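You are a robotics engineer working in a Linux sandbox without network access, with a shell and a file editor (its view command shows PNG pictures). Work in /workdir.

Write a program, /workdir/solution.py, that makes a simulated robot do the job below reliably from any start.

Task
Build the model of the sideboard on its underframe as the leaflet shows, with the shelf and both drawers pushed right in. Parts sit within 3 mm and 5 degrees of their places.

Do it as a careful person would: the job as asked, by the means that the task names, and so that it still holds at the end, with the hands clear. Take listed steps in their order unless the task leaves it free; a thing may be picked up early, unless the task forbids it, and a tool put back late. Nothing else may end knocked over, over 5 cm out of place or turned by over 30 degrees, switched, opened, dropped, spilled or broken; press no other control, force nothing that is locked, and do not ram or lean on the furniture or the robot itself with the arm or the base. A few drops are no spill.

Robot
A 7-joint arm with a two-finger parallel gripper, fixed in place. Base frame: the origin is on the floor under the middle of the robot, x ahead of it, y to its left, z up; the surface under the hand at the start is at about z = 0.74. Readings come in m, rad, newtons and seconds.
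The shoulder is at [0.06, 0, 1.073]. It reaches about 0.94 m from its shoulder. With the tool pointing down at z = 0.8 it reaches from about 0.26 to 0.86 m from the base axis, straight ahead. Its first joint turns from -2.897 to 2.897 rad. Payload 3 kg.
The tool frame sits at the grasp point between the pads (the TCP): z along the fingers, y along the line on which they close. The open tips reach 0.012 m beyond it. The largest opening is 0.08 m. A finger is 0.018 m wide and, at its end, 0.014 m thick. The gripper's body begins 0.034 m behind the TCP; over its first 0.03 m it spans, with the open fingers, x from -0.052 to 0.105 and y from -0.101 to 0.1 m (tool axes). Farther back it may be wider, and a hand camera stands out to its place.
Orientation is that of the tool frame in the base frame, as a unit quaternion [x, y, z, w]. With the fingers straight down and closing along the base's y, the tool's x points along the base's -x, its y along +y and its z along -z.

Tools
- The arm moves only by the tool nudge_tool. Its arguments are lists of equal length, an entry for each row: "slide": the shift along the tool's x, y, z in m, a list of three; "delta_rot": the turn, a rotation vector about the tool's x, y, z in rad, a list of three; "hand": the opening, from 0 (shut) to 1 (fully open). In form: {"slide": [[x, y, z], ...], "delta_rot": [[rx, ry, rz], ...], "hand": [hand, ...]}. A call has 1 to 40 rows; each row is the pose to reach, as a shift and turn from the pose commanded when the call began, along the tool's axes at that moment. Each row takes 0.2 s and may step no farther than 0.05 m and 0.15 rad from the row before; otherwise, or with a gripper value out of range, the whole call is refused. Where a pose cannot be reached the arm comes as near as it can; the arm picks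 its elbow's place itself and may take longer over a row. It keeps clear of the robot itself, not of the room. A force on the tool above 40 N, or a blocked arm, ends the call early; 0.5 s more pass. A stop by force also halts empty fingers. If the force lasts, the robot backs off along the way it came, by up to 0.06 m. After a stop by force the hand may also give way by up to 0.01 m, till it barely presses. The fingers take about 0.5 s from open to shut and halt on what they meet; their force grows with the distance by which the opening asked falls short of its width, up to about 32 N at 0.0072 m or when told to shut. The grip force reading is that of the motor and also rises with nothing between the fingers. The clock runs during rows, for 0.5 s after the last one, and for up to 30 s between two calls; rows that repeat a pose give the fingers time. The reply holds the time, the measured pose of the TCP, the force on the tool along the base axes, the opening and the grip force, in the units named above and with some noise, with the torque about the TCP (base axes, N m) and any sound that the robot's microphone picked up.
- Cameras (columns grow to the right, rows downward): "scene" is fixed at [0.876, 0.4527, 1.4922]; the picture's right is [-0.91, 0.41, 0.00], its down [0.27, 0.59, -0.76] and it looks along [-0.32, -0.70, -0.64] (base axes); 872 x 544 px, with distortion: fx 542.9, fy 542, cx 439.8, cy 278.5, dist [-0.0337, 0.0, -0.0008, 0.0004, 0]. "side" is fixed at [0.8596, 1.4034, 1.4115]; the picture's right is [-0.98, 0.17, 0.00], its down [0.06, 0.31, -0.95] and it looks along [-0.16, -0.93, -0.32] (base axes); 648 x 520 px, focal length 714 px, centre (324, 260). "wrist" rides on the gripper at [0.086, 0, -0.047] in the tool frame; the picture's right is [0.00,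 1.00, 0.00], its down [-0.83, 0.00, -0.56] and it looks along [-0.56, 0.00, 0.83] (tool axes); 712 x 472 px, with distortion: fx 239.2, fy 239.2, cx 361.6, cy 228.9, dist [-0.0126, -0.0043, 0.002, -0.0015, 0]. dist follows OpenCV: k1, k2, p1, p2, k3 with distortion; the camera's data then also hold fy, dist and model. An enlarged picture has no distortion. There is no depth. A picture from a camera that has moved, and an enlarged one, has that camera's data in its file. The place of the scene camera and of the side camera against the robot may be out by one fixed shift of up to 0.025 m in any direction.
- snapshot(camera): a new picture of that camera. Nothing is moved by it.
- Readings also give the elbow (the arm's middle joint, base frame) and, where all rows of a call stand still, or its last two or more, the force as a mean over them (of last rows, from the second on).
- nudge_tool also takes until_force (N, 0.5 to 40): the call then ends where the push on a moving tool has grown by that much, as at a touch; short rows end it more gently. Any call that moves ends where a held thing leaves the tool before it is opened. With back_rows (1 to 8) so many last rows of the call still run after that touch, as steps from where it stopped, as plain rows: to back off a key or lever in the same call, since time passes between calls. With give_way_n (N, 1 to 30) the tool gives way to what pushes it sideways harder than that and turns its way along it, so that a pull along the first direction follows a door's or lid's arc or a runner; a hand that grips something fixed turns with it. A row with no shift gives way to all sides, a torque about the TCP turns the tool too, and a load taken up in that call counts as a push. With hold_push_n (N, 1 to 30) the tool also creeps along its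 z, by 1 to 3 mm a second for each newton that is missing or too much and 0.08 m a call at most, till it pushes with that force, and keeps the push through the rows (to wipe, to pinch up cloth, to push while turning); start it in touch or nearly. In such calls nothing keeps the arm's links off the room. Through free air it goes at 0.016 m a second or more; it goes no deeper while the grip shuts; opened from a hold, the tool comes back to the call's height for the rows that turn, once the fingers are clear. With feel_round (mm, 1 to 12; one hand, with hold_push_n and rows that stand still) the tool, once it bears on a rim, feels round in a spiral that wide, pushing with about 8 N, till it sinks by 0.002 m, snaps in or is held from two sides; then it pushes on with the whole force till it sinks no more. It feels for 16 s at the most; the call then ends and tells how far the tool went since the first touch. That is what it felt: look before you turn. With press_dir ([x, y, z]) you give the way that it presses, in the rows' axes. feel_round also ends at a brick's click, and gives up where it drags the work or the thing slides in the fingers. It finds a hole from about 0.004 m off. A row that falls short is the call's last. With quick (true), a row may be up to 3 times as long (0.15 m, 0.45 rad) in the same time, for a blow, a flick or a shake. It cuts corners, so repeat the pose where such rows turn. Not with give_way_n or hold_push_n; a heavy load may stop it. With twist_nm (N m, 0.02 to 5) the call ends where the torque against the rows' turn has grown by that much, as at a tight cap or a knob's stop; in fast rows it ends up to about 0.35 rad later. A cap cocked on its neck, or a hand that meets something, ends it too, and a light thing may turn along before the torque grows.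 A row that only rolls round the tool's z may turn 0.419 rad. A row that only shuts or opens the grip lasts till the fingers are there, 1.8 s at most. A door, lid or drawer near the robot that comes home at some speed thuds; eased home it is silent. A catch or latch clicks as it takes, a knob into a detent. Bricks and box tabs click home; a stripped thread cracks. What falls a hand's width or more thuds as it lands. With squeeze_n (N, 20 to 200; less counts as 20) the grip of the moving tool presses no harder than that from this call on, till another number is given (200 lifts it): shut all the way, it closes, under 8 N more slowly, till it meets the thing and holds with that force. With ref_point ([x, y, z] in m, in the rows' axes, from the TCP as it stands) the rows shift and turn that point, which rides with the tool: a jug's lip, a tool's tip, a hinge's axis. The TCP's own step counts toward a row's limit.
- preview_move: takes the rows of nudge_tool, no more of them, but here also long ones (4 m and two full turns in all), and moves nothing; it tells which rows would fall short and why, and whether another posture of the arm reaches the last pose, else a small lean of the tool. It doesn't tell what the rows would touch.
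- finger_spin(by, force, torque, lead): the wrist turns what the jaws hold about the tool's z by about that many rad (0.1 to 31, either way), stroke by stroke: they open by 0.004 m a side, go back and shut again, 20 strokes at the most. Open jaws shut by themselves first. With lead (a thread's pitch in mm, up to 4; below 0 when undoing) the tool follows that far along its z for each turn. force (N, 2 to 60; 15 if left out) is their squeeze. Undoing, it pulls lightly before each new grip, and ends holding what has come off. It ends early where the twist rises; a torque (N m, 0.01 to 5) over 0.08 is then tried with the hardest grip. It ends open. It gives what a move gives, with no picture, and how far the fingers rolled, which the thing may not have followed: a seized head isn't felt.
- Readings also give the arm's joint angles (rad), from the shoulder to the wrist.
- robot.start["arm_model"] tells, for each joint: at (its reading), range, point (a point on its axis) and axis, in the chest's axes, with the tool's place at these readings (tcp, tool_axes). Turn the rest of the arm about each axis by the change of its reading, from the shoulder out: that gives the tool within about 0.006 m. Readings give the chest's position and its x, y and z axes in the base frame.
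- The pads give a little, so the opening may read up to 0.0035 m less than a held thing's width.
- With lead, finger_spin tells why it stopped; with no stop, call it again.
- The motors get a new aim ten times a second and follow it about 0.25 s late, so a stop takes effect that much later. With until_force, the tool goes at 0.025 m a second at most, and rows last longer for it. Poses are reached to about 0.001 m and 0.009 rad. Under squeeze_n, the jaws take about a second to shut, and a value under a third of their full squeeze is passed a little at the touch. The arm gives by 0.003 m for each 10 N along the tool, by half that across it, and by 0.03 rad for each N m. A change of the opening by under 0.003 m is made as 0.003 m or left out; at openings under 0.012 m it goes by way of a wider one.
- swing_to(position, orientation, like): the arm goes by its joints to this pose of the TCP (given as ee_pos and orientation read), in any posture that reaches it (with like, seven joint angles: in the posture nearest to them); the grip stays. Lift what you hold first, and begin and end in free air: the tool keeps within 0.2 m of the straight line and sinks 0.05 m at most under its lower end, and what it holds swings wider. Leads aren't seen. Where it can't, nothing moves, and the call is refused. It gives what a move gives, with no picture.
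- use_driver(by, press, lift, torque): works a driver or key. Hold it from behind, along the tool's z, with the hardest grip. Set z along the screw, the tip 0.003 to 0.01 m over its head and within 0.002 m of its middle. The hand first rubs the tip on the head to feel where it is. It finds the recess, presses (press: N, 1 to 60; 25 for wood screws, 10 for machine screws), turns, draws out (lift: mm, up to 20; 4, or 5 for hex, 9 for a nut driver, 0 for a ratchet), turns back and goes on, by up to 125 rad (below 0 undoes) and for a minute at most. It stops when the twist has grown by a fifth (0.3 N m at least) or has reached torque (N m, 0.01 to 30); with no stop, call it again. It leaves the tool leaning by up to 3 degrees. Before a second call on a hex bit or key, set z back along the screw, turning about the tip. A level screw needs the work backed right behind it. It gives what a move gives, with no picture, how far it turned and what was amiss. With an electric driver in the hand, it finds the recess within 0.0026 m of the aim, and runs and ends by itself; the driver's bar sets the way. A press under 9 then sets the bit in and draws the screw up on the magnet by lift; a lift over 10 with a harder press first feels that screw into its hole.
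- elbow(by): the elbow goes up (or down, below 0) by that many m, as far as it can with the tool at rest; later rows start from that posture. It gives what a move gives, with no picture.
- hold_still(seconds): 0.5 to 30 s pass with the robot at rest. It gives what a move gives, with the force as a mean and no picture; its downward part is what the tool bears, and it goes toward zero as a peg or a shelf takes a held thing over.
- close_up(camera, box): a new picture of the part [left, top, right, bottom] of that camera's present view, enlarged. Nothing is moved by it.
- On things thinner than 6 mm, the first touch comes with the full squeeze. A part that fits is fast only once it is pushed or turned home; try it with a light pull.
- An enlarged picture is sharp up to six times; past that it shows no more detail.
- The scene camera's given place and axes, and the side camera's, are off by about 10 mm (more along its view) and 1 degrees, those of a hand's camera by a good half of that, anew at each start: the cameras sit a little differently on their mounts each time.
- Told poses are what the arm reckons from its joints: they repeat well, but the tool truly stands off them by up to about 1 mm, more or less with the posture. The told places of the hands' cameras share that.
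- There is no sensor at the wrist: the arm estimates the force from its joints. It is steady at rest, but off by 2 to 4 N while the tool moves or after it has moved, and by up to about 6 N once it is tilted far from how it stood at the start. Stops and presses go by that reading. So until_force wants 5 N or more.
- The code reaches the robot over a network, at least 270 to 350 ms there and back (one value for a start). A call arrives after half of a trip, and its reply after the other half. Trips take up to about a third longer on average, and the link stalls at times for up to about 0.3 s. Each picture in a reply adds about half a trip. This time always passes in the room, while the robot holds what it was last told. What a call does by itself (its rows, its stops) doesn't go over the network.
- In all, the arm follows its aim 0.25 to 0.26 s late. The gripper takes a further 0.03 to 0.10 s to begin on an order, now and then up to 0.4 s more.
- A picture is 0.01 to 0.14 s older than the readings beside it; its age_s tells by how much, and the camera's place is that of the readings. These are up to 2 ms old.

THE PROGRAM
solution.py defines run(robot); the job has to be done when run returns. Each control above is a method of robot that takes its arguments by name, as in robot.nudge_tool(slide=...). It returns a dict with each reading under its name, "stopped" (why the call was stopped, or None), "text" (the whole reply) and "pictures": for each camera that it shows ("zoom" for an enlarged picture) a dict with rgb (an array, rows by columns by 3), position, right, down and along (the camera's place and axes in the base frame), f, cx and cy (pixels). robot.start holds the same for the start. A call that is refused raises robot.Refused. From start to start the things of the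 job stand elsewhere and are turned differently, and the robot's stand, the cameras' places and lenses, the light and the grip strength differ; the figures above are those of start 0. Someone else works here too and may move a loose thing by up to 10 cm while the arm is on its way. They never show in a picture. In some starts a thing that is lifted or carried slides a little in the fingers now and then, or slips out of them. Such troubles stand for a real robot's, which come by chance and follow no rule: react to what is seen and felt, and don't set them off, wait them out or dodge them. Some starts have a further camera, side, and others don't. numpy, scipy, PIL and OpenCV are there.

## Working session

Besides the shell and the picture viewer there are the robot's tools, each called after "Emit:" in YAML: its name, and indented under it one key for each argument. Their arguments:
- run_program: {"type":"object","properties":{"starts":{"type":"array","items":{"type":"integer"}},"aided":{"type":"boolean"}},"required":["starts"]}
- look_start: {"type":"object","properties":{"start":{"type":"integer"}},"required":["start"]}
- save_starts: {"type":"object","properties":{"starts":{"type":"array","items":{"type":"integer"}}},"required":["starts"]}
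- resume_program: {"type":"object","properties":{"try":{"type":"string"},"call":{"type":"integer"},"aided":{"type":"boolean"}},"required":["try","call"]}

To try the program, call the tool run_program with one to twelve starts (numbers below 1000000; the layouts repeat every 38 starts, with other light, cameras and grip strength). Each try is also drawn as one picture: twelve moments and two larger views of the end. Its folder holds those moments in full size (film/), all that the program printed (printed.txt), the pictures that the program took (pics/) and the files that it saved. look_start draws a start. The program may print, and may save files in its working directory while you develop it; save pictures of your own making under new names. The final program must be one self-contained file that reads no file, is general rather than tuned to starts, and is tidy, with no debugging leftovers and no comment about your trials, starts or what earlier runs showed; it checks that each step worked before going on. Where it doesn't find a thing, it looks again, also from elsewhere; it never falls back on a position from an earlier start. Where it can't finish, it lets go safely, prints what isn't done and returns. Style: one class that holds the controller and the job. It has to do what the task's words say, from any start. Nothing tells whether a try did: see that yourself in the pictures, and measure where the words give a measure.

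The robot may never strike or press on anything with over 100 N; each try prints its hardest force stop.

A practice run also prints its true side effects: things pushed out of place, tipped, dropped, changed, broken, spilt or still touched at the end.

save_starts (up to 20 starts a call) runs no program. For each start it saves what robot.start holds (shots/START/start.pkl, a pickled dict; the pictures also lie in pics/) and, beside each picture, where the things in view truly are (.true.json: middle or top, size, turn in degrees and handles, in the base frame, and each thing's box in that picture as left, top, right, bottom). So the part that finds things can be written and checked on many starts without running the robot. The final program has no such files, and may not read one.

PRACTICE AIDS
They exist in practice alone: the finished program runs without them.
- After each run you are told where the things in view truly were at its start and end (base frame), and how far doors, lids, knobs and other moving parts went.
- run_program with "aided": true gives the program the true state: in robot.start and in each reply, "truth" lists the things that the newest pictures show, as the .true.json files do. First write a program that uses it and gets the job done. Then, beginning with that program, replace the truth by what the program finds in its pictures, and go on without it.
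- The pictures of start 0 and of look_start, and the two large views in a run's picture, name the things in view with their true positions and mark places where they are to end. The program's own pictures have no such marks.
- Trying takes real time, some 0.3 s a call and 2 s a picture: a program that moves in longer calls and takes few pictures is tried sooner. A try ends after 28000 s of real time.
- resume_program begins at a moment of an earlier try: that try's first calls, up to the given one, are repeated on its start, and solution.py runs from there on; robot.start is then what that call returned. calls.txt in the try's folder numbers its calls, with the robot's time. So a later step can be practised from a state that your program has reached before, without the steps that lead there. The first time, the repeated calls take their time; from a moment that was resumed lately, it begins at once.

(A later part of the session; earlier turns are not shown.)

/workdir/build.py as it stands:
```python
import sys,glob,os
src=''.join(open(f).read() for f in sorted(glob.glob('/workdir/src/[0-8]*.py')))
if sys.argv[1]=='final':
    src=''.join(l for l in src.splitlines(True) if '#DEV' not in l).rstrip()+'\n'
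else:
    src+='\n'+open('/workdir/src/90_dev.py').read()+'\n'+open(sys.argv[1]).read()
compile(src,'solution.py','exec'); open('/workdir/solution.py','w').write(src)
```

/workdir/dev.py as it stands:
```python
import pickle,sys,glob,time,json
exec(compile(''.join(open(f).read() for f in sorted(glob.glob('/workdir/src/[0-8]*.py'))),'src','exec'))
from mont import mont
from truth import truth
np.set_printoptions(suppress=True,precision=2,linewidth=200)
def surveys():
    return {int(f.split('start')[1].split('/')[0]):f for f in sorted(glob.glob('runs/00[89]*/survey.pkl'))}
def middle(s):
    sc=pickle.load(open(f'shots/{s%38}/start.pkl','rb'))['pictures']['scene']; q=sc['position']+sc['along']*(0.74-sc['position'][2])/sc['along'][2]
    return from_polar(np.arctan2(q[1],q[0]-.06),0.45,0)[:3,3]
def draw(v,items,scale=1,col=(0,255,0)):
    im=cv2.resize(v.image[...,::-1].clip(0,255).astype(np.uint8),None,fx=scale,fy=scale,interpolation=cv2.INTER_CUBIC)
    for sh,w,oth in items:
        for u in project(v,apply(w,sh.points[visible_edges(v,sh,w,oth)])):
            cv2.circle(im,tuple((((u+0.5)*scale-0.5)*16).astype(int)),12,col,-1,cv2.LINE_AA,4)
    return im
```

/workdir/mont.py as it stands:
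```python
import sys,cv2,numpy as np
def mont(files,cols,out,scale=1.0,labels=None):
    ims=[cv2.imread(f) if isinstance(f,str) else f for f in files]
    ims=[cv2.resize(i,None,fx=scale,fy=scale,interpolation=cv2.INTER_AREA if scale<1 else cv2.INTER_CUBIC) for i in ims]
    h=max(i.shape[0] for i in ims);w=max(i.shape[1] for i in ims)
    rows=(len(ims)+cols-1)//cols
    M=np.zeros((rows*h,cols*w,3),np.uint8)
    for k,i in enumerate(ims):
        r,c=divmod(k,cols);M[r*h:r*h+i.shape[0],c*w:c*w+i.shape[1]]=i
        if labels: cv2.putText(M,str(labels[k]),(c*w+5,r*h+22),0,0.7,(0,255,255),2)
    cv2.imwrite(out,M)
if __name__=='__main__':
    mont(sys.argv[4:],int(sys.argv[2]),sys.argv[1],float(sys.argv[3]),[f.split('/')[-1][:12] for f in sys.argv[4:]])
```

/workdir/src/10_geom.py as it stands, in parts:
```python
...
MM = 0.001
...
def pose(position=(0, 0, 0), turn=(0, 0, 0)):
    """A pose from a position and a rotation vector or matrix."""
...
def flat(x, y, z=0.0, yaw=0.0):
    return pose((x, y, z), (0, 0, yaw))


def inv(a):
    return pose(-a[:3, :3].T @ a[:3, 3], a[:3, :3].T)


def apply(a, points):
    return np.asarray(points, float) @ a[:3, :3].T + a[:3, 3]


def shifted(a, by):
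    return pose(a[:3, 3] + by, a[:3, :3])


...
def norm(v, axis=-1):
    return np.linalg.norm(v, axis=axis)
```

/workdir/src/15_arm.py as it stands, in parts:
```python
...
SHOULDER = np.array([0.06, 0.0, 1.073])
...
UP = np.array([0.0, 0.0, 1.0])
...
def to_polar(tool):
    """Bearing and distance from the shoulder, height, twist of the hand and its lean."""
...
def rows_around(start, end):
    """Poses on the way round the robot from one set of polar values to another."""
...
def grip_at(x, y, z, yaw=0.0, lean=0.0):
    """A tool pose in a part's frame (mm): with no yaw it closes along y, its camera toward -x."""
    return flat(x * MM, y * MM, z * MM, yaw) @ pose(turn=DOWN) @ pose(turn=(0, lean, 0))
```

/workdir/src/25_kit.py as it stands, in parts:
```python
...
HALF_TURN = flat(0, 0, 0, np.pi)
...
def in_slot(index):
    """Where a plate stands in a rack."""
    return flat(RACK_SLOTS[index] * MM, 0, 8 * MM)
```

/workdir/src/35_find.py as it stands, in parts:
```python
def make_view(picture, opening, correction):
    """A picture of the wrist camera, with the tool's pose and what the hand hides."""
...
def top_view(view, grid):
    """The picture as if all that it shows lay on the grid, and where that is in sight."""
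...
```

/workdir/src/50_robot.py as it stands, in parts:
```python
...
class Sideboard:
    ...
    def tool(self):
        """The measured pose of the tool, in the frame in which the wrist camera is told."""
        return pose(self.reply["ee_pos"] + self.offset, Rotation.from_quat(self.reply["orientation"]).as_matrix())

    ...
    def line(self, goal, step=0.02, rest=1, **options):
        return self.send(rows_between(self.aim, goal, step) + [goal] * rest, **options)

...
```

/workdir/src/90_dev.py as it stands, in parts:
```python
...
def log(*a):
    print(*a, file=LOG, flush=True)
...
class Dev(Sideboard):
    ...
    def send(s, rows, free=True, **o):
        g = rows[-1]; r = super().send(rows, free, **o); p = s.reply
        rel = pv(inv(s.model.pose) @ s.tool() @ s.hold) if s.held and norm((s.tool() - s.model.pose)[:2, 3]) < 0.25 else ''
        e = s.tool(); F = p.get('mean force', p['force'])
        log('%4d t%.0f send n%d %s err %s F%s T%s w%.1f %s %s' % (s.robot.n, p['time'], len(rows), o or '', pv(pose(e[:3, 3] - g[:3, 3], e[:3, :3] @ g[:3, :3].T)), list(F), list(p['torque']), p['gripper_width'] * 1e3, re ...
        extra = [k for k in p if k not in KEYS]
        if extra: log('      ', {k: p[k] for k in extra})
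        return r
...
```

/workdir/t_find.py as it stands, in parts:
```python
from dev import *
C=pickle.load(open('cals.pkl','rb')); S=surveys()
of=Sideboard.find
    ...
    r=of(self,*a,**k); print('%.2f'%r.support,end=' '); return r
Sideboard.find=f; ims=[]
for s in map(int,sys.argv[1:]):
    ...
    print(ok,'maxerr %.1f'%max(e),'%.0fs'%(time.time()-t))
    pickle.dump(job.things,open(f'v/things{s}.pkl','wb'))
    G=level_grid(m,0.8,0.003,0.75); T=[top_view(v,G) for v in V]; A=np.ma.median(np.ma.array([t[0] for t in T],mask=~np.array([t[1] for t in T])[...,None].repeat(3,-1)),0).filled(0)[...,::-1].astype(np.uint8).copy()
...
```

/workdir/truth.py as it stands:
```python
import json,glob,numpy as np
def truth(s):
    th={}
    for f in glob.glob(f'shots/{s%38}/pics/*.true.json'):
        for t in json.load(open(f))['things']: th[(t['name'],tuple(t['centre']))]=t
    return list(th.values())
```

View /workdir/v/a.png

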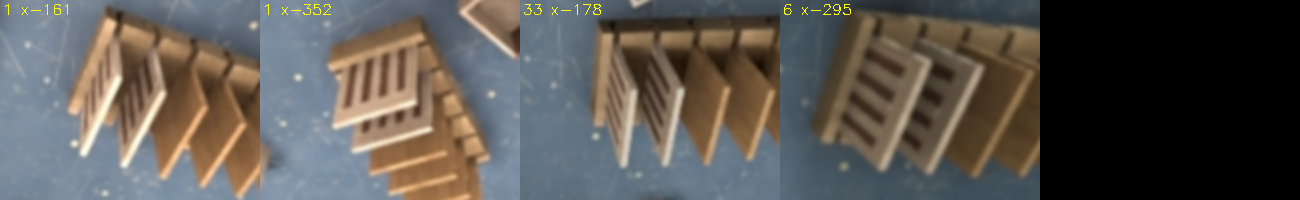

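View /workdir/v/b.png

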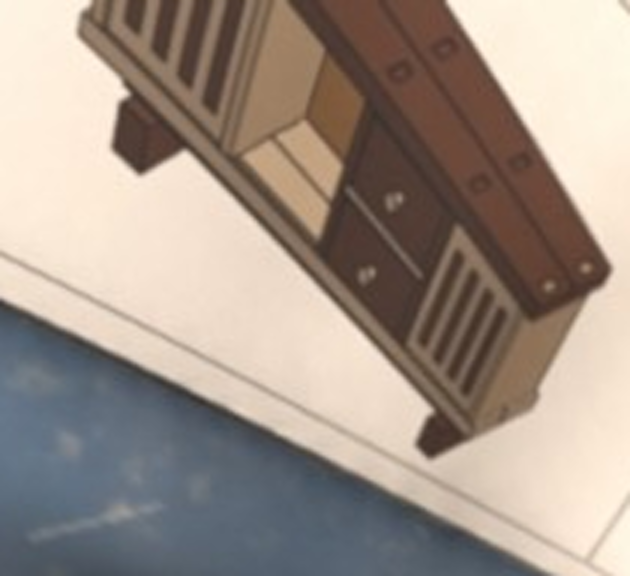

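```bash
cd /workdir; cat > ik.py <<'E'
from dev import *
M=pickle.load(open('shots/0/start.pkl','rb'))['arm_model']; AT=np.array(M['at']); RG=np.array(M['range']); PT=np.array(M['point'])+[0,0,1.0731]; AX=np.array(M['axis']); AX/=norm(AX)[:,None]
T0=pose(np.array(M['tcp'])+[0,0,1.0731],Rotation.from_matrix(np.array(M['tool_axes']).T).as_matrix())
def rod(a,t):
    K=np.array([[0,-a[2],a[1]],[a[2],0,-a[0]],[-a[1],a[0],0]]); return np.eye(3)+np.sin(t)*K+(1-np.cos(t))*K@K
def fk(q):
    R=np.eye(3);p=np.zeros(3);P=[];A=[]
    for i in range(7):
        P.append(R@PT[i]+p);A.append(R@AX[i]); r=rod(AX[i],q[i]-AT[i]); p=p+R@(PT[i]-r@PT[i]); R=R@r
    T=np.eye(4);T[:3,:3]=R@T0[:3,:3];T[:3,3]=R@T0[:3,3]+p
    return T,np.array(P),np.array(A)
def ik(G,q=None):
    pol=to_polar(G)
    if q is None: q=np.array([pol[0],0.2,0,2.0,0,0.9,np.clip(-0.785-pol[3],-3.4,1.9)])
    for it in range(150):
        T,P,A=fk(q); e=np.r_[G[:3,3]-T[:3,3],0.2*Rotation.from_matrix(G[:3,:3]@T[:3,:3].T).as_rotvec()]
        J=np.vstack([np.cross(A,T[:3,3]-P).T,0.2*A.T]); Ji=J.T@np.linalg.inv(J@J.T+1e-4*np.eye(6))
        g=np.exp(-(q-RG[:,0])/0.15)-np.exp(-(RG[:,1]-q)/0.15)
        d=Ji@e+(np.eye(7)-Ji@J)@g*0.1*(it<120); q=np.clip(q+d*min(1,0.25/norm(d)),RG[:,0],RG[:,1])
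    m=np.minimum(q-RG[:,0],RG[:,1]-q)
    return (m.min() if norm(e)<0.001 else -norm(e)*10),m.argmin()+1,q
def layout(s):
    T=truth(s); u=[t for t in T if 'underframe' in t['name']][0]; m=flat(*u['centre'][:2],0.74,np.radians(u['yaw']))
    if m[:3,1]@(m[:3,3]-SHOULDER)<0: m=m@HALF_TURN
    g=sorted([t for t in T if 'grooved' in t['name']],key=lambda t:np.hypot(t['centre'][0]-.06,t['centre'][1]))[0]
    r=flat(*g['centre'][:2],0.74,np.radians(g['yaw']))
    if r[:3,0]@(r[:3,3]-SHOULDER)<0: r=r@HALF_TURN
    return m,r@flat(0.0875,0)
if __name__=='__main__':
  for s in range(38):
    m,r=layout(s); sh=r@in_slot(5); o=[]
    for yaw,b in ((np.pi,45),(np.pi,55),(0,35)):
        G=sh@grip_at(0,0,70,yaw,np.radians(b)*(1 if yaw else -1)); assert G[:3,2]@sh[:3,0]>0
        o.append('%5.2f/%d'%ik(G)[:2])
    o.append('|')
    for yaw,b in ((0,45),(0,35),(np.pi,55)):
        G=m@grip_at(39,-140,90,np.pi/2+yaw,np.radians(b)*(1 if yaw else -1)); assert G[:3,2]@m[:3,1]>0
        o.append('%5.2f/%d'%ik(G)[:2])
    pm=to_polar(m@grip_at(0,0,0,np.pi/2)); pr=to_polar(sh@grip_at(0,0,0))
    print(s,'model r%.2f tw%5.2f shelf r%.2f tw%5.2f'%(pm[1],pm[3],pr[1],pr[3]),*o)
E
python3 ik.py
```

```text
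0 model r0.49 tw-0.12 shelf r0.88 tw-0.28  0.43/2  0.34/2  0.43/2 | -1.44/4 -0.64/4 -2.13/4
1 model r0.49 tw 0.07 shelf r0.71 tw-0.67  0.58/6  0.48/6  0.72/6 |  0.04/5  0.11/5 -1.47/2
2 model r0.59 tw-0.52 shelf r0.84 tw-0.54  0.51/2  0.38/2  0.57/2 |  0.17/7  0.16/7  0.42/4
3 model r0.51 tw-0.28 shelf r0.79 tw-0.78  0.64/2  0.52/2  0.72/2 | -1.08/4 -0.49/4 -1.34/4
4 model r0.61 tw-0.02 shelf r0.87 tw-0.37  0.47/2  0.36/2  0.50/2 | -0.99/6 -0.09/6 -1.91/6
5 model r0.56 tw 0.57 shelf r0.70 tw-0.65  0.52/6  0.42/6  0.67/6 |  0.55/4  0.56/4  0.53/4
6 model r0.61 tw 0.49 shelf r0.80 tw-0.59  0.61/2  0.44/2  0.70/2 |  0.66/4  0.68/4 -2.64/2
7 model r0.48 tw 0.11 shelf r0.71 tw-0.63  0.53/6  0.42/6  0.68/6 |  0.15/5  0.21/5 -1.76/2
8 model r0.54 tw 0.13 shelf r0.73 tw-0.62  0.56/6  0.45/6  0.71/6 |  0.18/5  0.29/5 -1.92/2
9 model r0.53 tw 0.20 shelf r0.86 tw-0.12  0.55/2  0.35/6  0.56/2 |  0.31/5  0.41/4 -2.14/2
10 model r0.49 tw-0.17 shelf r0.78 tw-0.57  0.61/6  0.46/2  0.75/2 | -1.38/4 -0.61/4 -1.91/4
11 model r0.55 tw-0.58 shelf r0.84 tw-0.79  0.51/2  0.44/2  0.53/2 |  0.00/7 -0.02/7  0.31/4
12 model r0.57 tw 0.18 shelf r0.78 tw-0.37  0.46/6  0.29/6  0.68/6 |  0.27/5  0.41/5 -2.12/2
13 model r0.62 tw-0.66 shelf r0.77 tw-0.33  0.40/6  0.21/6  0.62/6 |  0.00/7 -0.55/7  0.57/4
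14 model r0.57 tw-0.00 shelf r0.82 tw-0.51  0.57/2  0.41/2  0.65/2 |  0.08/5 -0.35/6 -2.19/6
15 model r0.61 tw 0.37 shelf r0.84 tw-0.38  0.55/2  0.42/2  0.60/2 |  0.64/4  0.68/4 -2.48/2
16 model r0.55 tw-0.01 shelf r0.77 tw-0.65  0.66/2  0.47/2  0.77/2 |  0.04/5  0.22/5 -2.26/4
17 model r0.62 tw-0.14 shelf r0.82 tw-0.60  0.57/2  0.42/2  0.65/2 | -0.93/6 -0.05/6 -1.79/6
18 model r0.53 tw 0.16 shelf r0.81 tw-0.57  0.59/2  0.42/2  0.67/2 |  0.24/5  0.34/5 -2.01/2
19 model r0.54 tw 0.25 shelf r0.74 tw-0.24  0.29/6  0.08/6  0.53/6 |  0.37/4  0.44/4 -2.25/1
20 model r0.58 tw 0.37 shelf r0.80 tw-0.57  0.61/2  0.44/2  0.71/2 |  0.52/4  0.57/4 -2.59/2
21 model r0.56 tw 0.05 shelf r0.88 tw-0.56  0.36/2  0.30/2  0.31/2 |  0.05/5  0.23/5 -2.00/6
22 model r0.55 tw-0.04 shelf r0.77 tw-0.51  0.53/6  0.39/6  0.71/6 |  0.09/5 -0.52/6 -2.30/4
23 model r0.53 tw 0.17 shelf r0.82 tw-0.48  0.58/2  0.42/2  0.66/2 |  0.25/5  0.36/5 -2.01/1
24 model r0.61 tw-0.16 shelf r0.89 tw-0.43  0.36/2  0.29/2  0.32/2 | -0.98/6 -0.10/6 -1.79/6
25 model r0.60 tw-0.26 shelf r0.81 tw-0.38  0.55/6  0.38/6  0.69/2 | -0.77/6  0.00/6 -1.36/6
26 model r0.54 tw-0.13 shelf r0.81 tw-0.66  0.59/2  0.44/2  0.67/2 | -1.55/6 -0.57/6 -2.22/4
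27 model r0.61 tw 0.47 shelf r0.83 tw-0.21  0.52/6  0.31/6  0.64/2 |  0.64/4  0.67/4 -2.63/2
28 model r0.50 tw-0.21 shelf r0.78 tw-0.40  0.49/6  0.32/6  0.69/6 | -1.28/4 -0.59/4 -1.67/4
29 model r0.47 tw-0.22 shelf r0.80 tw-0.72  0.61/2  0.48/2  0.68/2 | -1.20/4 -0.56/4 -1.45/4
30 model r0.56 tw-0.06 shelf r0.87 tw-0.61  0.42/2  0.35/2  0.43/2 | -1.39/6 -0.42/6 -2.35/6
31 model r0.65 tw 0.32 shelf r0.86 tw-0.63  0.47/2  0.38/2  0.50/2 |  0.61/5  0.66/6 -0.41/6
32 model r0.55 tw-0.51 shelf r0.83 tw-0.53  0.54/2  0.39/2  0.60/2 |  0.15/7  0.14/7  0.30/4
33 model r0.45 tw 0.28 shelf r0.67 tw-0.49  0.31/6  0.18/6  0.50/6 |  0.12/4  0.19/4 -4.98/7
34 model r0.51 tw 0.38 shelf r0.78 tw-0.74  0.66/2  0.51/2  0.75/2 |  0.31/4  0.36/4 -2.74/2
35 model r0.60 tw-0.20 shelf r0.90 tw-0.57  0.23/2  0.25/2 -0.12/2 | -0.94/6 -0.10/6 -1.67/6
36 model r0.51 tw-0.40 shelf r0.75 tw-0.82  0.73/2  0.59/2  0.75/7 | -0.01/7  0.13/4  0.15/4
37 model r0.54 tw 0.00 shelf r0.82 tw-0.74  0.56/2  0.46/2  0.61/2 | -0.05/5  0.18/5 -2.19/4
```

```bash
cd /workdir; cat > q3.py <<'E'
from ik import *
def best(G):
    b=to_polar(G)[0]; r=[ik(G,np.array([b+a,0.3,-a*1.2,2.4,a,0.2,-0.785-to_polar(G)[3]]))[:2] for a in (0,0.7,-0.7)]
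    return '%5.2f(%5.2f)/%d'%(max(r)[0],r[0][0],max(r)[1])
for s in (0,3,4,10,11,13,17,24,26,28,29,30,33,35,36,37):
    m,r=layout(s); o=[]
    for y,z,b in ((-140,90,15),(-140,90,25),(-140,90,30),(-100,72,30),(-60,96,30),(-100,72,35)):
        G=m@grip_at(39,y,z,np.pi/2,-np.radians(b)); o.append(best(G))
    sh=r@in_slot(5)
    for b in (60,65,70): o.append('%5.2f/%d'%ik(sh@grip_at(0,0,70,np.pi,np.radians(b)))[:2])
    pm=to_polar(m@grip_at(0,0,0,np.pi/2)); print(s,'r%.2f tw%5.2f'%(pm[1],pm[3]),*o)
E
python3 q3.py
```

```text
0 r0.49 tw-0.12  0.27( 0.01)/4  0.31(-0.23)/4  0.24(-0.24)/4  0.34(-0.35)/5  0.40( 0.04)/5  0.27(-0.85)/5  0.26/2  0.16/2  0.04/2
3 r0.51 tw-0.28  0.26( 0.09)/4  0.21( 0.03)/4  0.17(-0.11)/4  0.29(-0.08)/4  0.33( 0.11)/7 -0.49(-0.50)/6  0.44/2  0.37/2  0.32/2
4 r0.61 tw-0.02  0.51( 0.42)/4  0.59( 0.27)/6  0.51( 0.12)/5  0.58( 0.15)/5  0.59( 0.28)/6  0.41( 0.01)/5  0.27/2  0.16/2  0.04/2
10 r0.49 tw-0.17  0.26( 0.03)/4 -0.05(-0.14)/4 -0.20(-0.22)/4 -0.30(-0.30)/6  0.43( 0.05)/5 -0.78(-0.78)/6  0.34/2  0.22/2  0.09/2
11 r0.55 tw-0.58  0.35( 0.25)/4  0.29( 0.19)/4  0.27( 0.19)/4  0.27( 0.27)/6  0.35( 0.35)/4  0.19( 0.18)/7  0.39/2  0.35/2  0.32/2
13 r0.62 tw-0.66  0.55( 0.50)/4  0.51( 0.45)/4  0.51( 0.43)/4  0.51( 0.46)/6  0.59( 0.52)/6  0.40( 0.39)/6  0.14/6  0.08/6  0.05/6
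17 r0.62 tw-0.14  0.50( 0.42)/4  0.55( 0.28)/6  0.51( 0.13)/5  0.57( 0.16)/5  0.54( 0.29)/6  0.42( 0.02)/5  0.32/2  0.22/2  0.13/2
24 r0.61 tw-0.16  0.47( 0.38)/4  0.26( 0.26)/6  0.11( 0.11)/6  0.55( 0.14)/5  0.56( 0.27)/6  0.41( 0.00)/5  0.23/2  0.16/2  0.10/2
26 r0.54 tw-0.13  0.31( 0.17)/4  0.45( 0.11)/5  0.37(-0.09)/5  0.40(-0.01)/5  0.51( 0.14)/5  0.32(-0.47)/5  0.35/2  0.26/2  0.19/2
28 r0.50 tw-0.21  0.26( 0.07)/4  0.22( 0.01)/4 -0.19(-0.21)/4 -0.18(-0.19)/6  0.08( 0.08)/6 -0.64(-0.64)/6  0.26/6  0.20/6  0.16/6
29 r0.47 tw-0.22  0.21(-0.26)/4  0.11(-0.59)/4 -0.37(-0.37)/4 -0.44(-0.45)/6  0.02( 0.01)/6 -0.89(-0.89)/4  0.39/2  0.32/2  0.26/2
30 r0.56 tw-0.06  0.37( 0.26)/4  0.53( 0.18)/4  0.38( 0.02)/5  0.43( 0.05)/5  0.60( 0.18)/5  0.33(-0.31)/5  0.29/2  0.24/2  0.21/2
33 r0.45 tw 0.28  0.18( 0.18)/4  0.23( 0.02)/4  0.22(-0.18)/4  0.33( 0.02)/4  0.40( 0.11)/4  0.30(-0.26)/4  0.13/6  0.10/6  0.09/6
35 r0.60 tw-0.20  0.44( 0.36)/4  0.26( 0.26)/6  0.11( 0.11)/6  0.13( 0.13)/6  0.26( 0.26)/6  0.00(-0.01)/6  0.22/2  0.20/2  0.18/2
36 r0.51 tw-0.40  0.25( 0.09)/4  0.21( 0.06)/4  0.16( 0.04)/4  0.27( 0.04)/4  0.27( 0.16)/7  0.23(-0.20)/4  0.52/2  0.45/2  0.40/2
37 r0.54 tw 0.00  0.33( 0.21)/4  0.47( 0.12)/4  0.33(-0.05)/5  0.40( 0.01)/5  0.56( 0.15)/5  0.30(-0.43)/5  0.39/2  0.33/2  0.29/2
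```

```bash
cd /workdir; python3 - <<'E'
from ik import *
D={}
for s in range(38):
    D[s]=(pickle.load(open(f'shots/{s}/start.pkl','rb'))['pictures']['scene']['position'],)+layout(s)
pickle.dump(D,open('layouts.pkl','wb'))
E
cat > x/e5.py <<'E'
def main(s):
    D=pickle.load(open('/workdir/layouts.pkl','rb')); _,m,r=min(D.values(),key=lambda d:norm(d[0]-s.fixed['scene']['position']))
    s.line(shifted(s.aim,UP*0.05))
    for y,z,b in ((-140,90,15),(-75,72,30),(-60,96,30),(-100,72,30),(-140,90,25),(-140,90,30),(-140,90,40),(-140,90,45)):
        G=m@grip_at(39,y,z,np.pi/2,-np.radians(b))
        s.send(rows_around(to_polar(s.aim),to_polar(shifted(G,UP*0.15))))
        ok=s.line(G,0.03); log('POSE',y,z,b,ok,'%.1f'%(norm((s.tool()-G)[:3,3])*1e3),s.reply['joint angles'])
        s.line(shifted(s.aim,UP*0.15),0.04)
        s.send(rows_around(to_polar(s.aim),to_polar(m@grip_at(0,0,260,np.pi/2))))
E
python3 build.py x/e5.py
```

```text
(no output)
```

Emit:
run_program:
  starts: [29,10,0]

```text
start 29: the program ran to its end; ended at 67 s after 33 calls; force stops 0; side effects: none; picture: runs/017_start29/film.png
truly, at the start (base frame, m): model underframe middle [0.517, 0.092, 0.762], turned -91.0 degrees; bottom board middle [0.413, 0.306, 0.746], turned -90.0 degrees; top board middle [0.322, 0.27, 0.746], turned -87.0 degrees; bottom board middle [0.424, -0.085, 0.746], turned 88.0 degrees; top board middle [0.341, -0.148, 0.746], turned -94.0 degrees; upright middle [0.592, 0.493, 0.801], turned 176.0 degrees; upright middle [0.627, 0.491, 0.801], turned 176.0 degrees; grooved upright middle [0.523, 0.499, 0.801], turned 176.0 degrees; grooved upright middle [0.557, 0.496, 0.801], turned 176.0 degrees; upright middle [0.662, 0.488, 0.801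], turned 176.0 degrees; wide back panel middle [0.629, -0.291, 0.795], turned -105.0 degrees; narrow back panel middle [0.663, -0.299, 0.795], turned -105.0 degrees; narrow back panel middle [0.697, -0.308, 0.795], turned -105.0 degrees; wide back panel middle [0.731, -0.317, 0.795], turned -105.0 degrees; striped model door middle [0.561, -0.273, 0.795], turned -105.0 degrees; striped model door middle [0.595, -0.282, 0.795], turned -105.0 degrees
truly, at the end (base frame, m): model underframe middle [0.517, 0.092, 0.762], turned -91.0 degrees; bottom board middle [0.413, 0.306, 0.746], turned -90.0 degrees; top board middle [0.322, 0.27, 0.746], turned -87.0 degrees; bottom board middle [0.424, -0.085, 0.746], turned 88.0 degrees; top board middle [0.341, -0.148, 0.746], turned -94.0 degrees; upright middle [0.592, 0.493, 0.801], turned 176.0 degrees; upright middle [0.627, 0.491, 0.801], turned 176.0 degrees; grooved upright middle [0.523, 0.499, 0.801], turned 176.0 degrees; grooved upright middle [0.557, 0.496, 0.801], turned 176.0 degrees; upright middle [0.662, 0.488, 0.801], turned 176.0 degrees; wide back panel middle [0.629, -0.291, 0.795], turned -105.0 degrees; narrow back panel middle [0.663, -0.299, 0.795], turned -105.0 degrees; narrow back panel middle [0.697, -0.308, 0.795], turned -105.0 degrees; wide back panel middle [0.731, -0.317, 0.795], turned -105.0 degrees; striped model door middle [0.561, -0.273, 0.795], turned -105.0 degrees; striped model door middle [0.595, -0.282, 0.795], turned -105.0 degrees

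start 10: the program ran to its end; ended at 74 s after 33 calls; force stops 0; side effects: none; picture: runs/017_start10/film.png
truly, at the start (base frame, m): model underframe middle [0.461, -0.285, 0.762], turned -135.0 degrees; bottom board middle [0.455, -0.051, 0.746], turned -134.0 degrees; top board middle [0.418, 0.027, 0.746], turned -135.0 degrees; bottom board middle [0.192, -0.317, 0.746], turned 45.0 degrees; top board middle [0.116, -0.277, 0.746], turned -131.0 degrees; upright middle [0.738, -0.142, 0.801], turned 131.0 degrees; upright middle [0.761, -0.168, 0.801], turned 131.0 degrees; grooved upright middle [0.692, -0.089, 0.801], turned 131.0 degrees; grooved upright middle [0.715, -0.115, 0.801], turned 131.0 degrees; upright middle [0.784, -0.194, 0.801], turned 131.0 degrees; wide back panel middle [0.144, -0.603, 0.795], turned -112.0 degrees; narrow back panel middle [0.176, -0.616, 0.795], turned -112.0 degrees; narrow back panel middle [0.209, -0.629, 0.795], turned -112.0 degrees; wide back panel middle [0.241, -0.642, 0.795], turned -112.0 degrees; striped model door middle [0.079, -0.577, 0.795], turned -112.0 degrees; striped model door middle [0.111, -0.59, 0.795], turned -112.0 degrees
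truly, at the end (base frame, m): model underframe middle [0.461, -0.285, 0.762], turned -135.0 degrees; bottom board middle [0.455, -0.051, 0.746], turned -134.0 degrees; top board middle [0.418, 0.027, 0.746], turned -135.0 degrees; bottom board middle [0.192, -0.317, 0.746], turned 45.0 degrees; top board middle [0.116, -0.277, 0.746], turned -131.0 degrees; upright middle [0.738, -0.142, 0.801], turned 131.0 degrees; upright middle [0.761, -0.168, 0.801], turned 131.0 degrees; grooved upright middle [0.692, -0.089, 0.801], turned 131.0 degrees; grooved upright middle [0.715, -0.115, 0.801], turned 131.0 degrees; upright middle [0.784, -0.194, 0.801], turned 131.0 degrees; wide back panel middle [0.144, -0.603, 0.795], turned -112.0 degrees; narrow back panel middle [0.176, -0.616, 0.795], turned -112.0 degrees; narrow back panel middle [0.209, -0.629, 0.795], turned -112.0 degrees; wide back panel middle [0.241, -0.642, 0.795], turned -112.0 degrees; striped model door middle [0.079, -0.577, 0.795], turned -112.0 degrees; striped model door middle [0.111, -0.59, 0.795], turned -112.0 degrees

start 0: the program ran to its end; ended at 72 s after 33 calls; force stops 0; side effects: none; picture: runs/017_start0/film.png
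truly, at the start (base frame, m): model underframe middle [0.464, -0.271, 0.762], turned 49.0 degrees; bottom board middle [0.548, -0.023, 0.746], turned -136.0 degrees; top board middle [0.483, 0.018, 0.746], turned -137.0 degrees; bottom board middle [0.23, -0.359, 0.746], turned 48.0 degrees; top board middle [0.189, -0.275, 0.746], turned -132.0 degrees; upright middle [0.835, -0.076, 0.801], turned 156.0 degrees; upright middle [0.867, -0.09, 0.801], turned 156.0 degrees; grooved upright middle [0.771, -0.048, 0.801], turned 156.0 degrees; grooved upright middle [0.803, -0.062, 0.801], turned 156.0 degrees; upright middle [0.899, -0.105, 0.801], turned 156.0 degrees; wide back panel middle [0.269, -0.612, 0.795], turned -157.0 degrees; narrow back panel middle [0.282, -0.644, 0.795], turned -157.0 degrees; narrow back panel middle [0.296, -0.676, 0.795], turned -157.0 degrees; wide back panel middle [0.31, -0.708, 0.795], turned -157.0 degrees; striped model door middle [0.241, -0.547, 0.795], turned -157.0 degrees; striped model door middle [0.255, -0.58, 0.795], turned -157.0 degrees
truly, at the end (base frame, m): model underframe middle [0.464, -0.271, 0.762], turned 49.0 degrees; bottom board middle [0.548, -0.023, 0.746], turned -136.0 degrees; top board middle [0.483, 0.018, 0.746], turned -137.0 degrees; bottom board middle [0.23, -0.359, 0.746], turned 48.0 degrees; top board middle [0.189, -0.275, 0.746], turned -132.0 degrees; upright middle [0.835, -0.076, 0.801], turned 156.0 degrees; upright middle [0.867, -0.09, 0.801], turned 156.0 degrees; grooved upright middle [0.771, -0.048, 0.801], turned 156.0 degrees; grooved upright middle [0.803, -0.062, 0.801], turned 156.0 degrees; upright middle [0.899, -0.105, 0.801], turned 156.0 degrees; wide back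 panel middle [0.269, -0.612, 0.795], turned -157.0 degrees; narrow back panel middle [0.282, -0.644, 0.795], turned -157.0 degrees; narrow back panel middle [0.296, -0.676, 0.795], turned -157.0 degrees; wide back panel middle [0.31, -0.708, 0.795], turned -157.0 degrees; striped model door middle [0.241, -0.547, 0.795], turned -157.0 degrees; striped model door middle [0.255, -0.58, 0.795], turned -157.0 degrees
```

```bash
cd /workdir; grep -h "POSE\|reach\|END" runs/017_start*/log.txt | cut -c1-220
```

```text
POSE -140 90 15 True 0.9 [-0.487, 0.129, -0.438, 2.728, -1.92, -0.113, 1.738]
POSE -75 72 30 True 0.9 [0.857, -0.923, -1.913, 2.702, -2.279, 0.689, 1.546]
POSE -60 96 30 True 0.9 [0.873, -0.792, -1.855, 2.672, -2.169, 0.588, 1.553]
POSE -100 72 30 True 0.2 [0.876, -0.75, -1.916, 2.745, -2.334, 0.578, 1.709]
       {'out of reach, approached as far as the arm can': "row 1 (row 1: the arm would meet the robot's body; short by 0.009 m and 0.0 rad)"}
POSE -140 90 25 False 128.7 [-0.131, -0.707, -0.813, 3.032, -1.203, 0.435, 0.869]
POSE -140 90 30 True 1.4 [-1.819, -1.066, 1.85, 2.92, 2.311, 0.745, -1.236]
POSE -140 90 40 True 1.0 [-1.965, -0.702, 1.803, 2.88, 2.752, 0.525, -1.932]
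POSE -140 90 45 True 1.0 [-1.868, -0.909, 1.881, 2.922, 2.864, 0.639, -1.773]
END real 70
POSE -140 90 15 True 0.5 [-0.995, 0.101, 0.054, 2.78, -1.693, -0.035, 1.543]
POSE -75 72 30 True 0.5 [0.803, -1.037, -1.883, 2.714, -2.26, 0.817, 1.51]
POSE -60 96 30 True 0.8 [0.806, -0.949, -1.82, 2.69, -2.162, 0.745, 1.501]
POSE -100 72 30 True 0.6 [0.878, -0.75, -1.906, 2.742, -2.311, 0.616, 1.758]
POSE -140 90 25 True 0.7 [0.895, -0.34, -1.85, 2.786, -2.255, 0.281, 1.967]
POSE -140 90 30 True 0.6 [-1.972, -0.757, 1.833, 2.841, 2.342, 0.469, -1.454]
POSE -140 90 40 True 0.9 [-1.895, -0.913, 1.883, 2.876, 2.686, 0.553, -1.58]
POSE -140 90 45 True 1.2 [-1.876, -0.946, 1.908, 2.89, 2.859, 0.581, -1.677]
END real 71
POSE -140 90 15 True 1.2 [0.541, 0.087, -0.628, 2.779, -1.993, -0.073, 1.944]
POSE -75 72 30 True 0.5 [1.789, -0.604, -1.939, 2.73, -2.327, 0.541, 1.943]
POSE -60 96 30 True 0.7 [1.686, -0.62, -1.831, 2.723, -2.196, 0.534, 1.801]
POSE -100 72 30 True 0.3 [1.716, -0.583, -1.887, 2.798, -2.37, 0.545, 1.981]
       {'out of reach, approached as far as the arm can': "row 3 (row 3: the arm would meet the robot's body; short by 0.019 m and 0.0 rad)"}
       {'out of reach, approached as far as the arm can': 'row 4 (row 4: joint 4 at its end (1 is at the shoulder); short by 0.011 m and 0.035 rad)'}
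       {'out of reach, approached as far as the arm can': "row 1 (row 1: the arm would meet the robot's body; short by 0.023 m and 0.0 rad)"}
POSE -140 90 25 False 148.8 [0.819, -0.939, -0.85, 3.032, -1.199, 0.747, 0.998]
       {'out of reach, approached as far as the arm can': "row 4 (row 4: the arm would meet the robot's body; short by 0.018 m and 0.07 rad)"}
       {'out of reach, approached as far as the arm can': "row 1 (row 1: the arm would meet the robot's body; short by 0.026 m and 0.017 rad)"}
POSE -140 90 30 False 154.0 [0.768, -0.883, -0.805, 3.032, -1.227, 0.653, 1.035]
       {'out of reach, approached as far as the arm can': 'row 5 (row 5: joint 4 at its end (1 is at the shoulder); short by 0.009 m and 0.052 rad)'}
       {'out of reach, approached as far as the arm can': "row 4 (row 4: the arm would meet the robot's body; short by 0.02 m and 0.017 rad)"}
POSE -140 90 40 False 72.3 [0.761, -0.389, -0.841, 2.941, -2.253, 0.281, 2.08]
       {'out of reach, approached as far as the arm can': 'row 2 (row 2: joint 4 at its end (1 is at the shoulder); short by 0.017 m and 0.0 rad)'}
       {'out of reach, approached as far as the arm can': 'row 2 (row 2: joint 6, 7 at its end (1 is at the shoulder); short by 0.023 m and 0.105 rad)'}
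       {'out of reach, approached as far as the arm can': "row 2 (row 2: the arm can't take that pose from this posture; short by 0.007 m and 0.052 rad)"}
       {'out of reach, approached as far as the arm can': "row 2 (row 2: the arm would meet the robot's body; short by 0.006 m and 0.0 rad)"}
POSE -140 90 45 False 93.6 [0.6, -0.468, -0.682, 2.976, -2.244, 0.272, 2.065]
       {'out of reach, approached as far as the arm can': 'row 4 (row 4: joint 6, 7 at its end (1 is at the shoulder); short by 0.036 m and 0.0 rad)'}
       {'out of reach, approached as far as the arm can': 'row 1 (row 1: joint 6, 7 at its end (1 is at the shoulder); short by 0.019 m and 0.105 rad)'}
END real 68
```

```bash
cd /workdir; sed -i "/^of=Sideboard/d; /^def f(self/d; /r=of(self/d; s/^Sideboard.find=f; //" t_find.py; (python3 t_find.py 0 1 2 6 9 13 15 > v/l1 &  python3 t_find.py 19 21 24 29 31 33 35 > v/l2; wait); cat v/l1 v/l2; cat > q2.py <<'E'
from dev import *
C=pickle.load(open('cals.pkl','rb')); S=surveys(); ims=[]
for s in S:
    V=[make_view(d['pic'],0.08,C[s][0]) for d in pickle.load(open(S[s],'rb'))]
    for r in [t for t in pickle.load(open(f'v/things{s}.pkl','rb')) if t.kind=='drawer']:
        X,Y=np.meshgrid(np.arange(-45,45,.6),np.arange(55,-55,-.6)); G=apply(r.pose,np.stack([X,Y,0*X+38.7],-1)*MM).astype(np.float32)
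        ok=[v for v in V if top_view(v,G)[1].all()]; v=min(ok,key=lambda v:norm(v.pose[:3,3]-r.pose[:3,3]))
        im=top_view(v,G)[0][...,::-1].clip(0,255).astype(np.uint8).copy(); cv2.putText(im,'%d r%.2f'%(s,to_polar(r.pose)[1]),(2,14),0,0.5,(0,255,255)); ims.append(im)
mont(ims,8,'v/a.png',1.0)
E
python3 q2.py
```

```text
start 0: True maxerr 1.3 33s
start 1: True maxerr 2.5 30s
start 2: True maxerr 1.5 31s
start 6: True maxerr 2.5 30s
start 9: True maxerr 2.7 28s
start 13: True maxerr 1.7 31s
start 15: True maxerr 1.2 32s
start 19: True maxerr 2.8 34s
start 21: True maxerr 1.5 34s
start 24: True maxerr 1.1 31s
start 29: True maxerr 2.2 31s
start 31: True maxerr 1.8 30s
start 33: True maxerr 1.8 29s
start 35: True maxerr 2.0 31s
```

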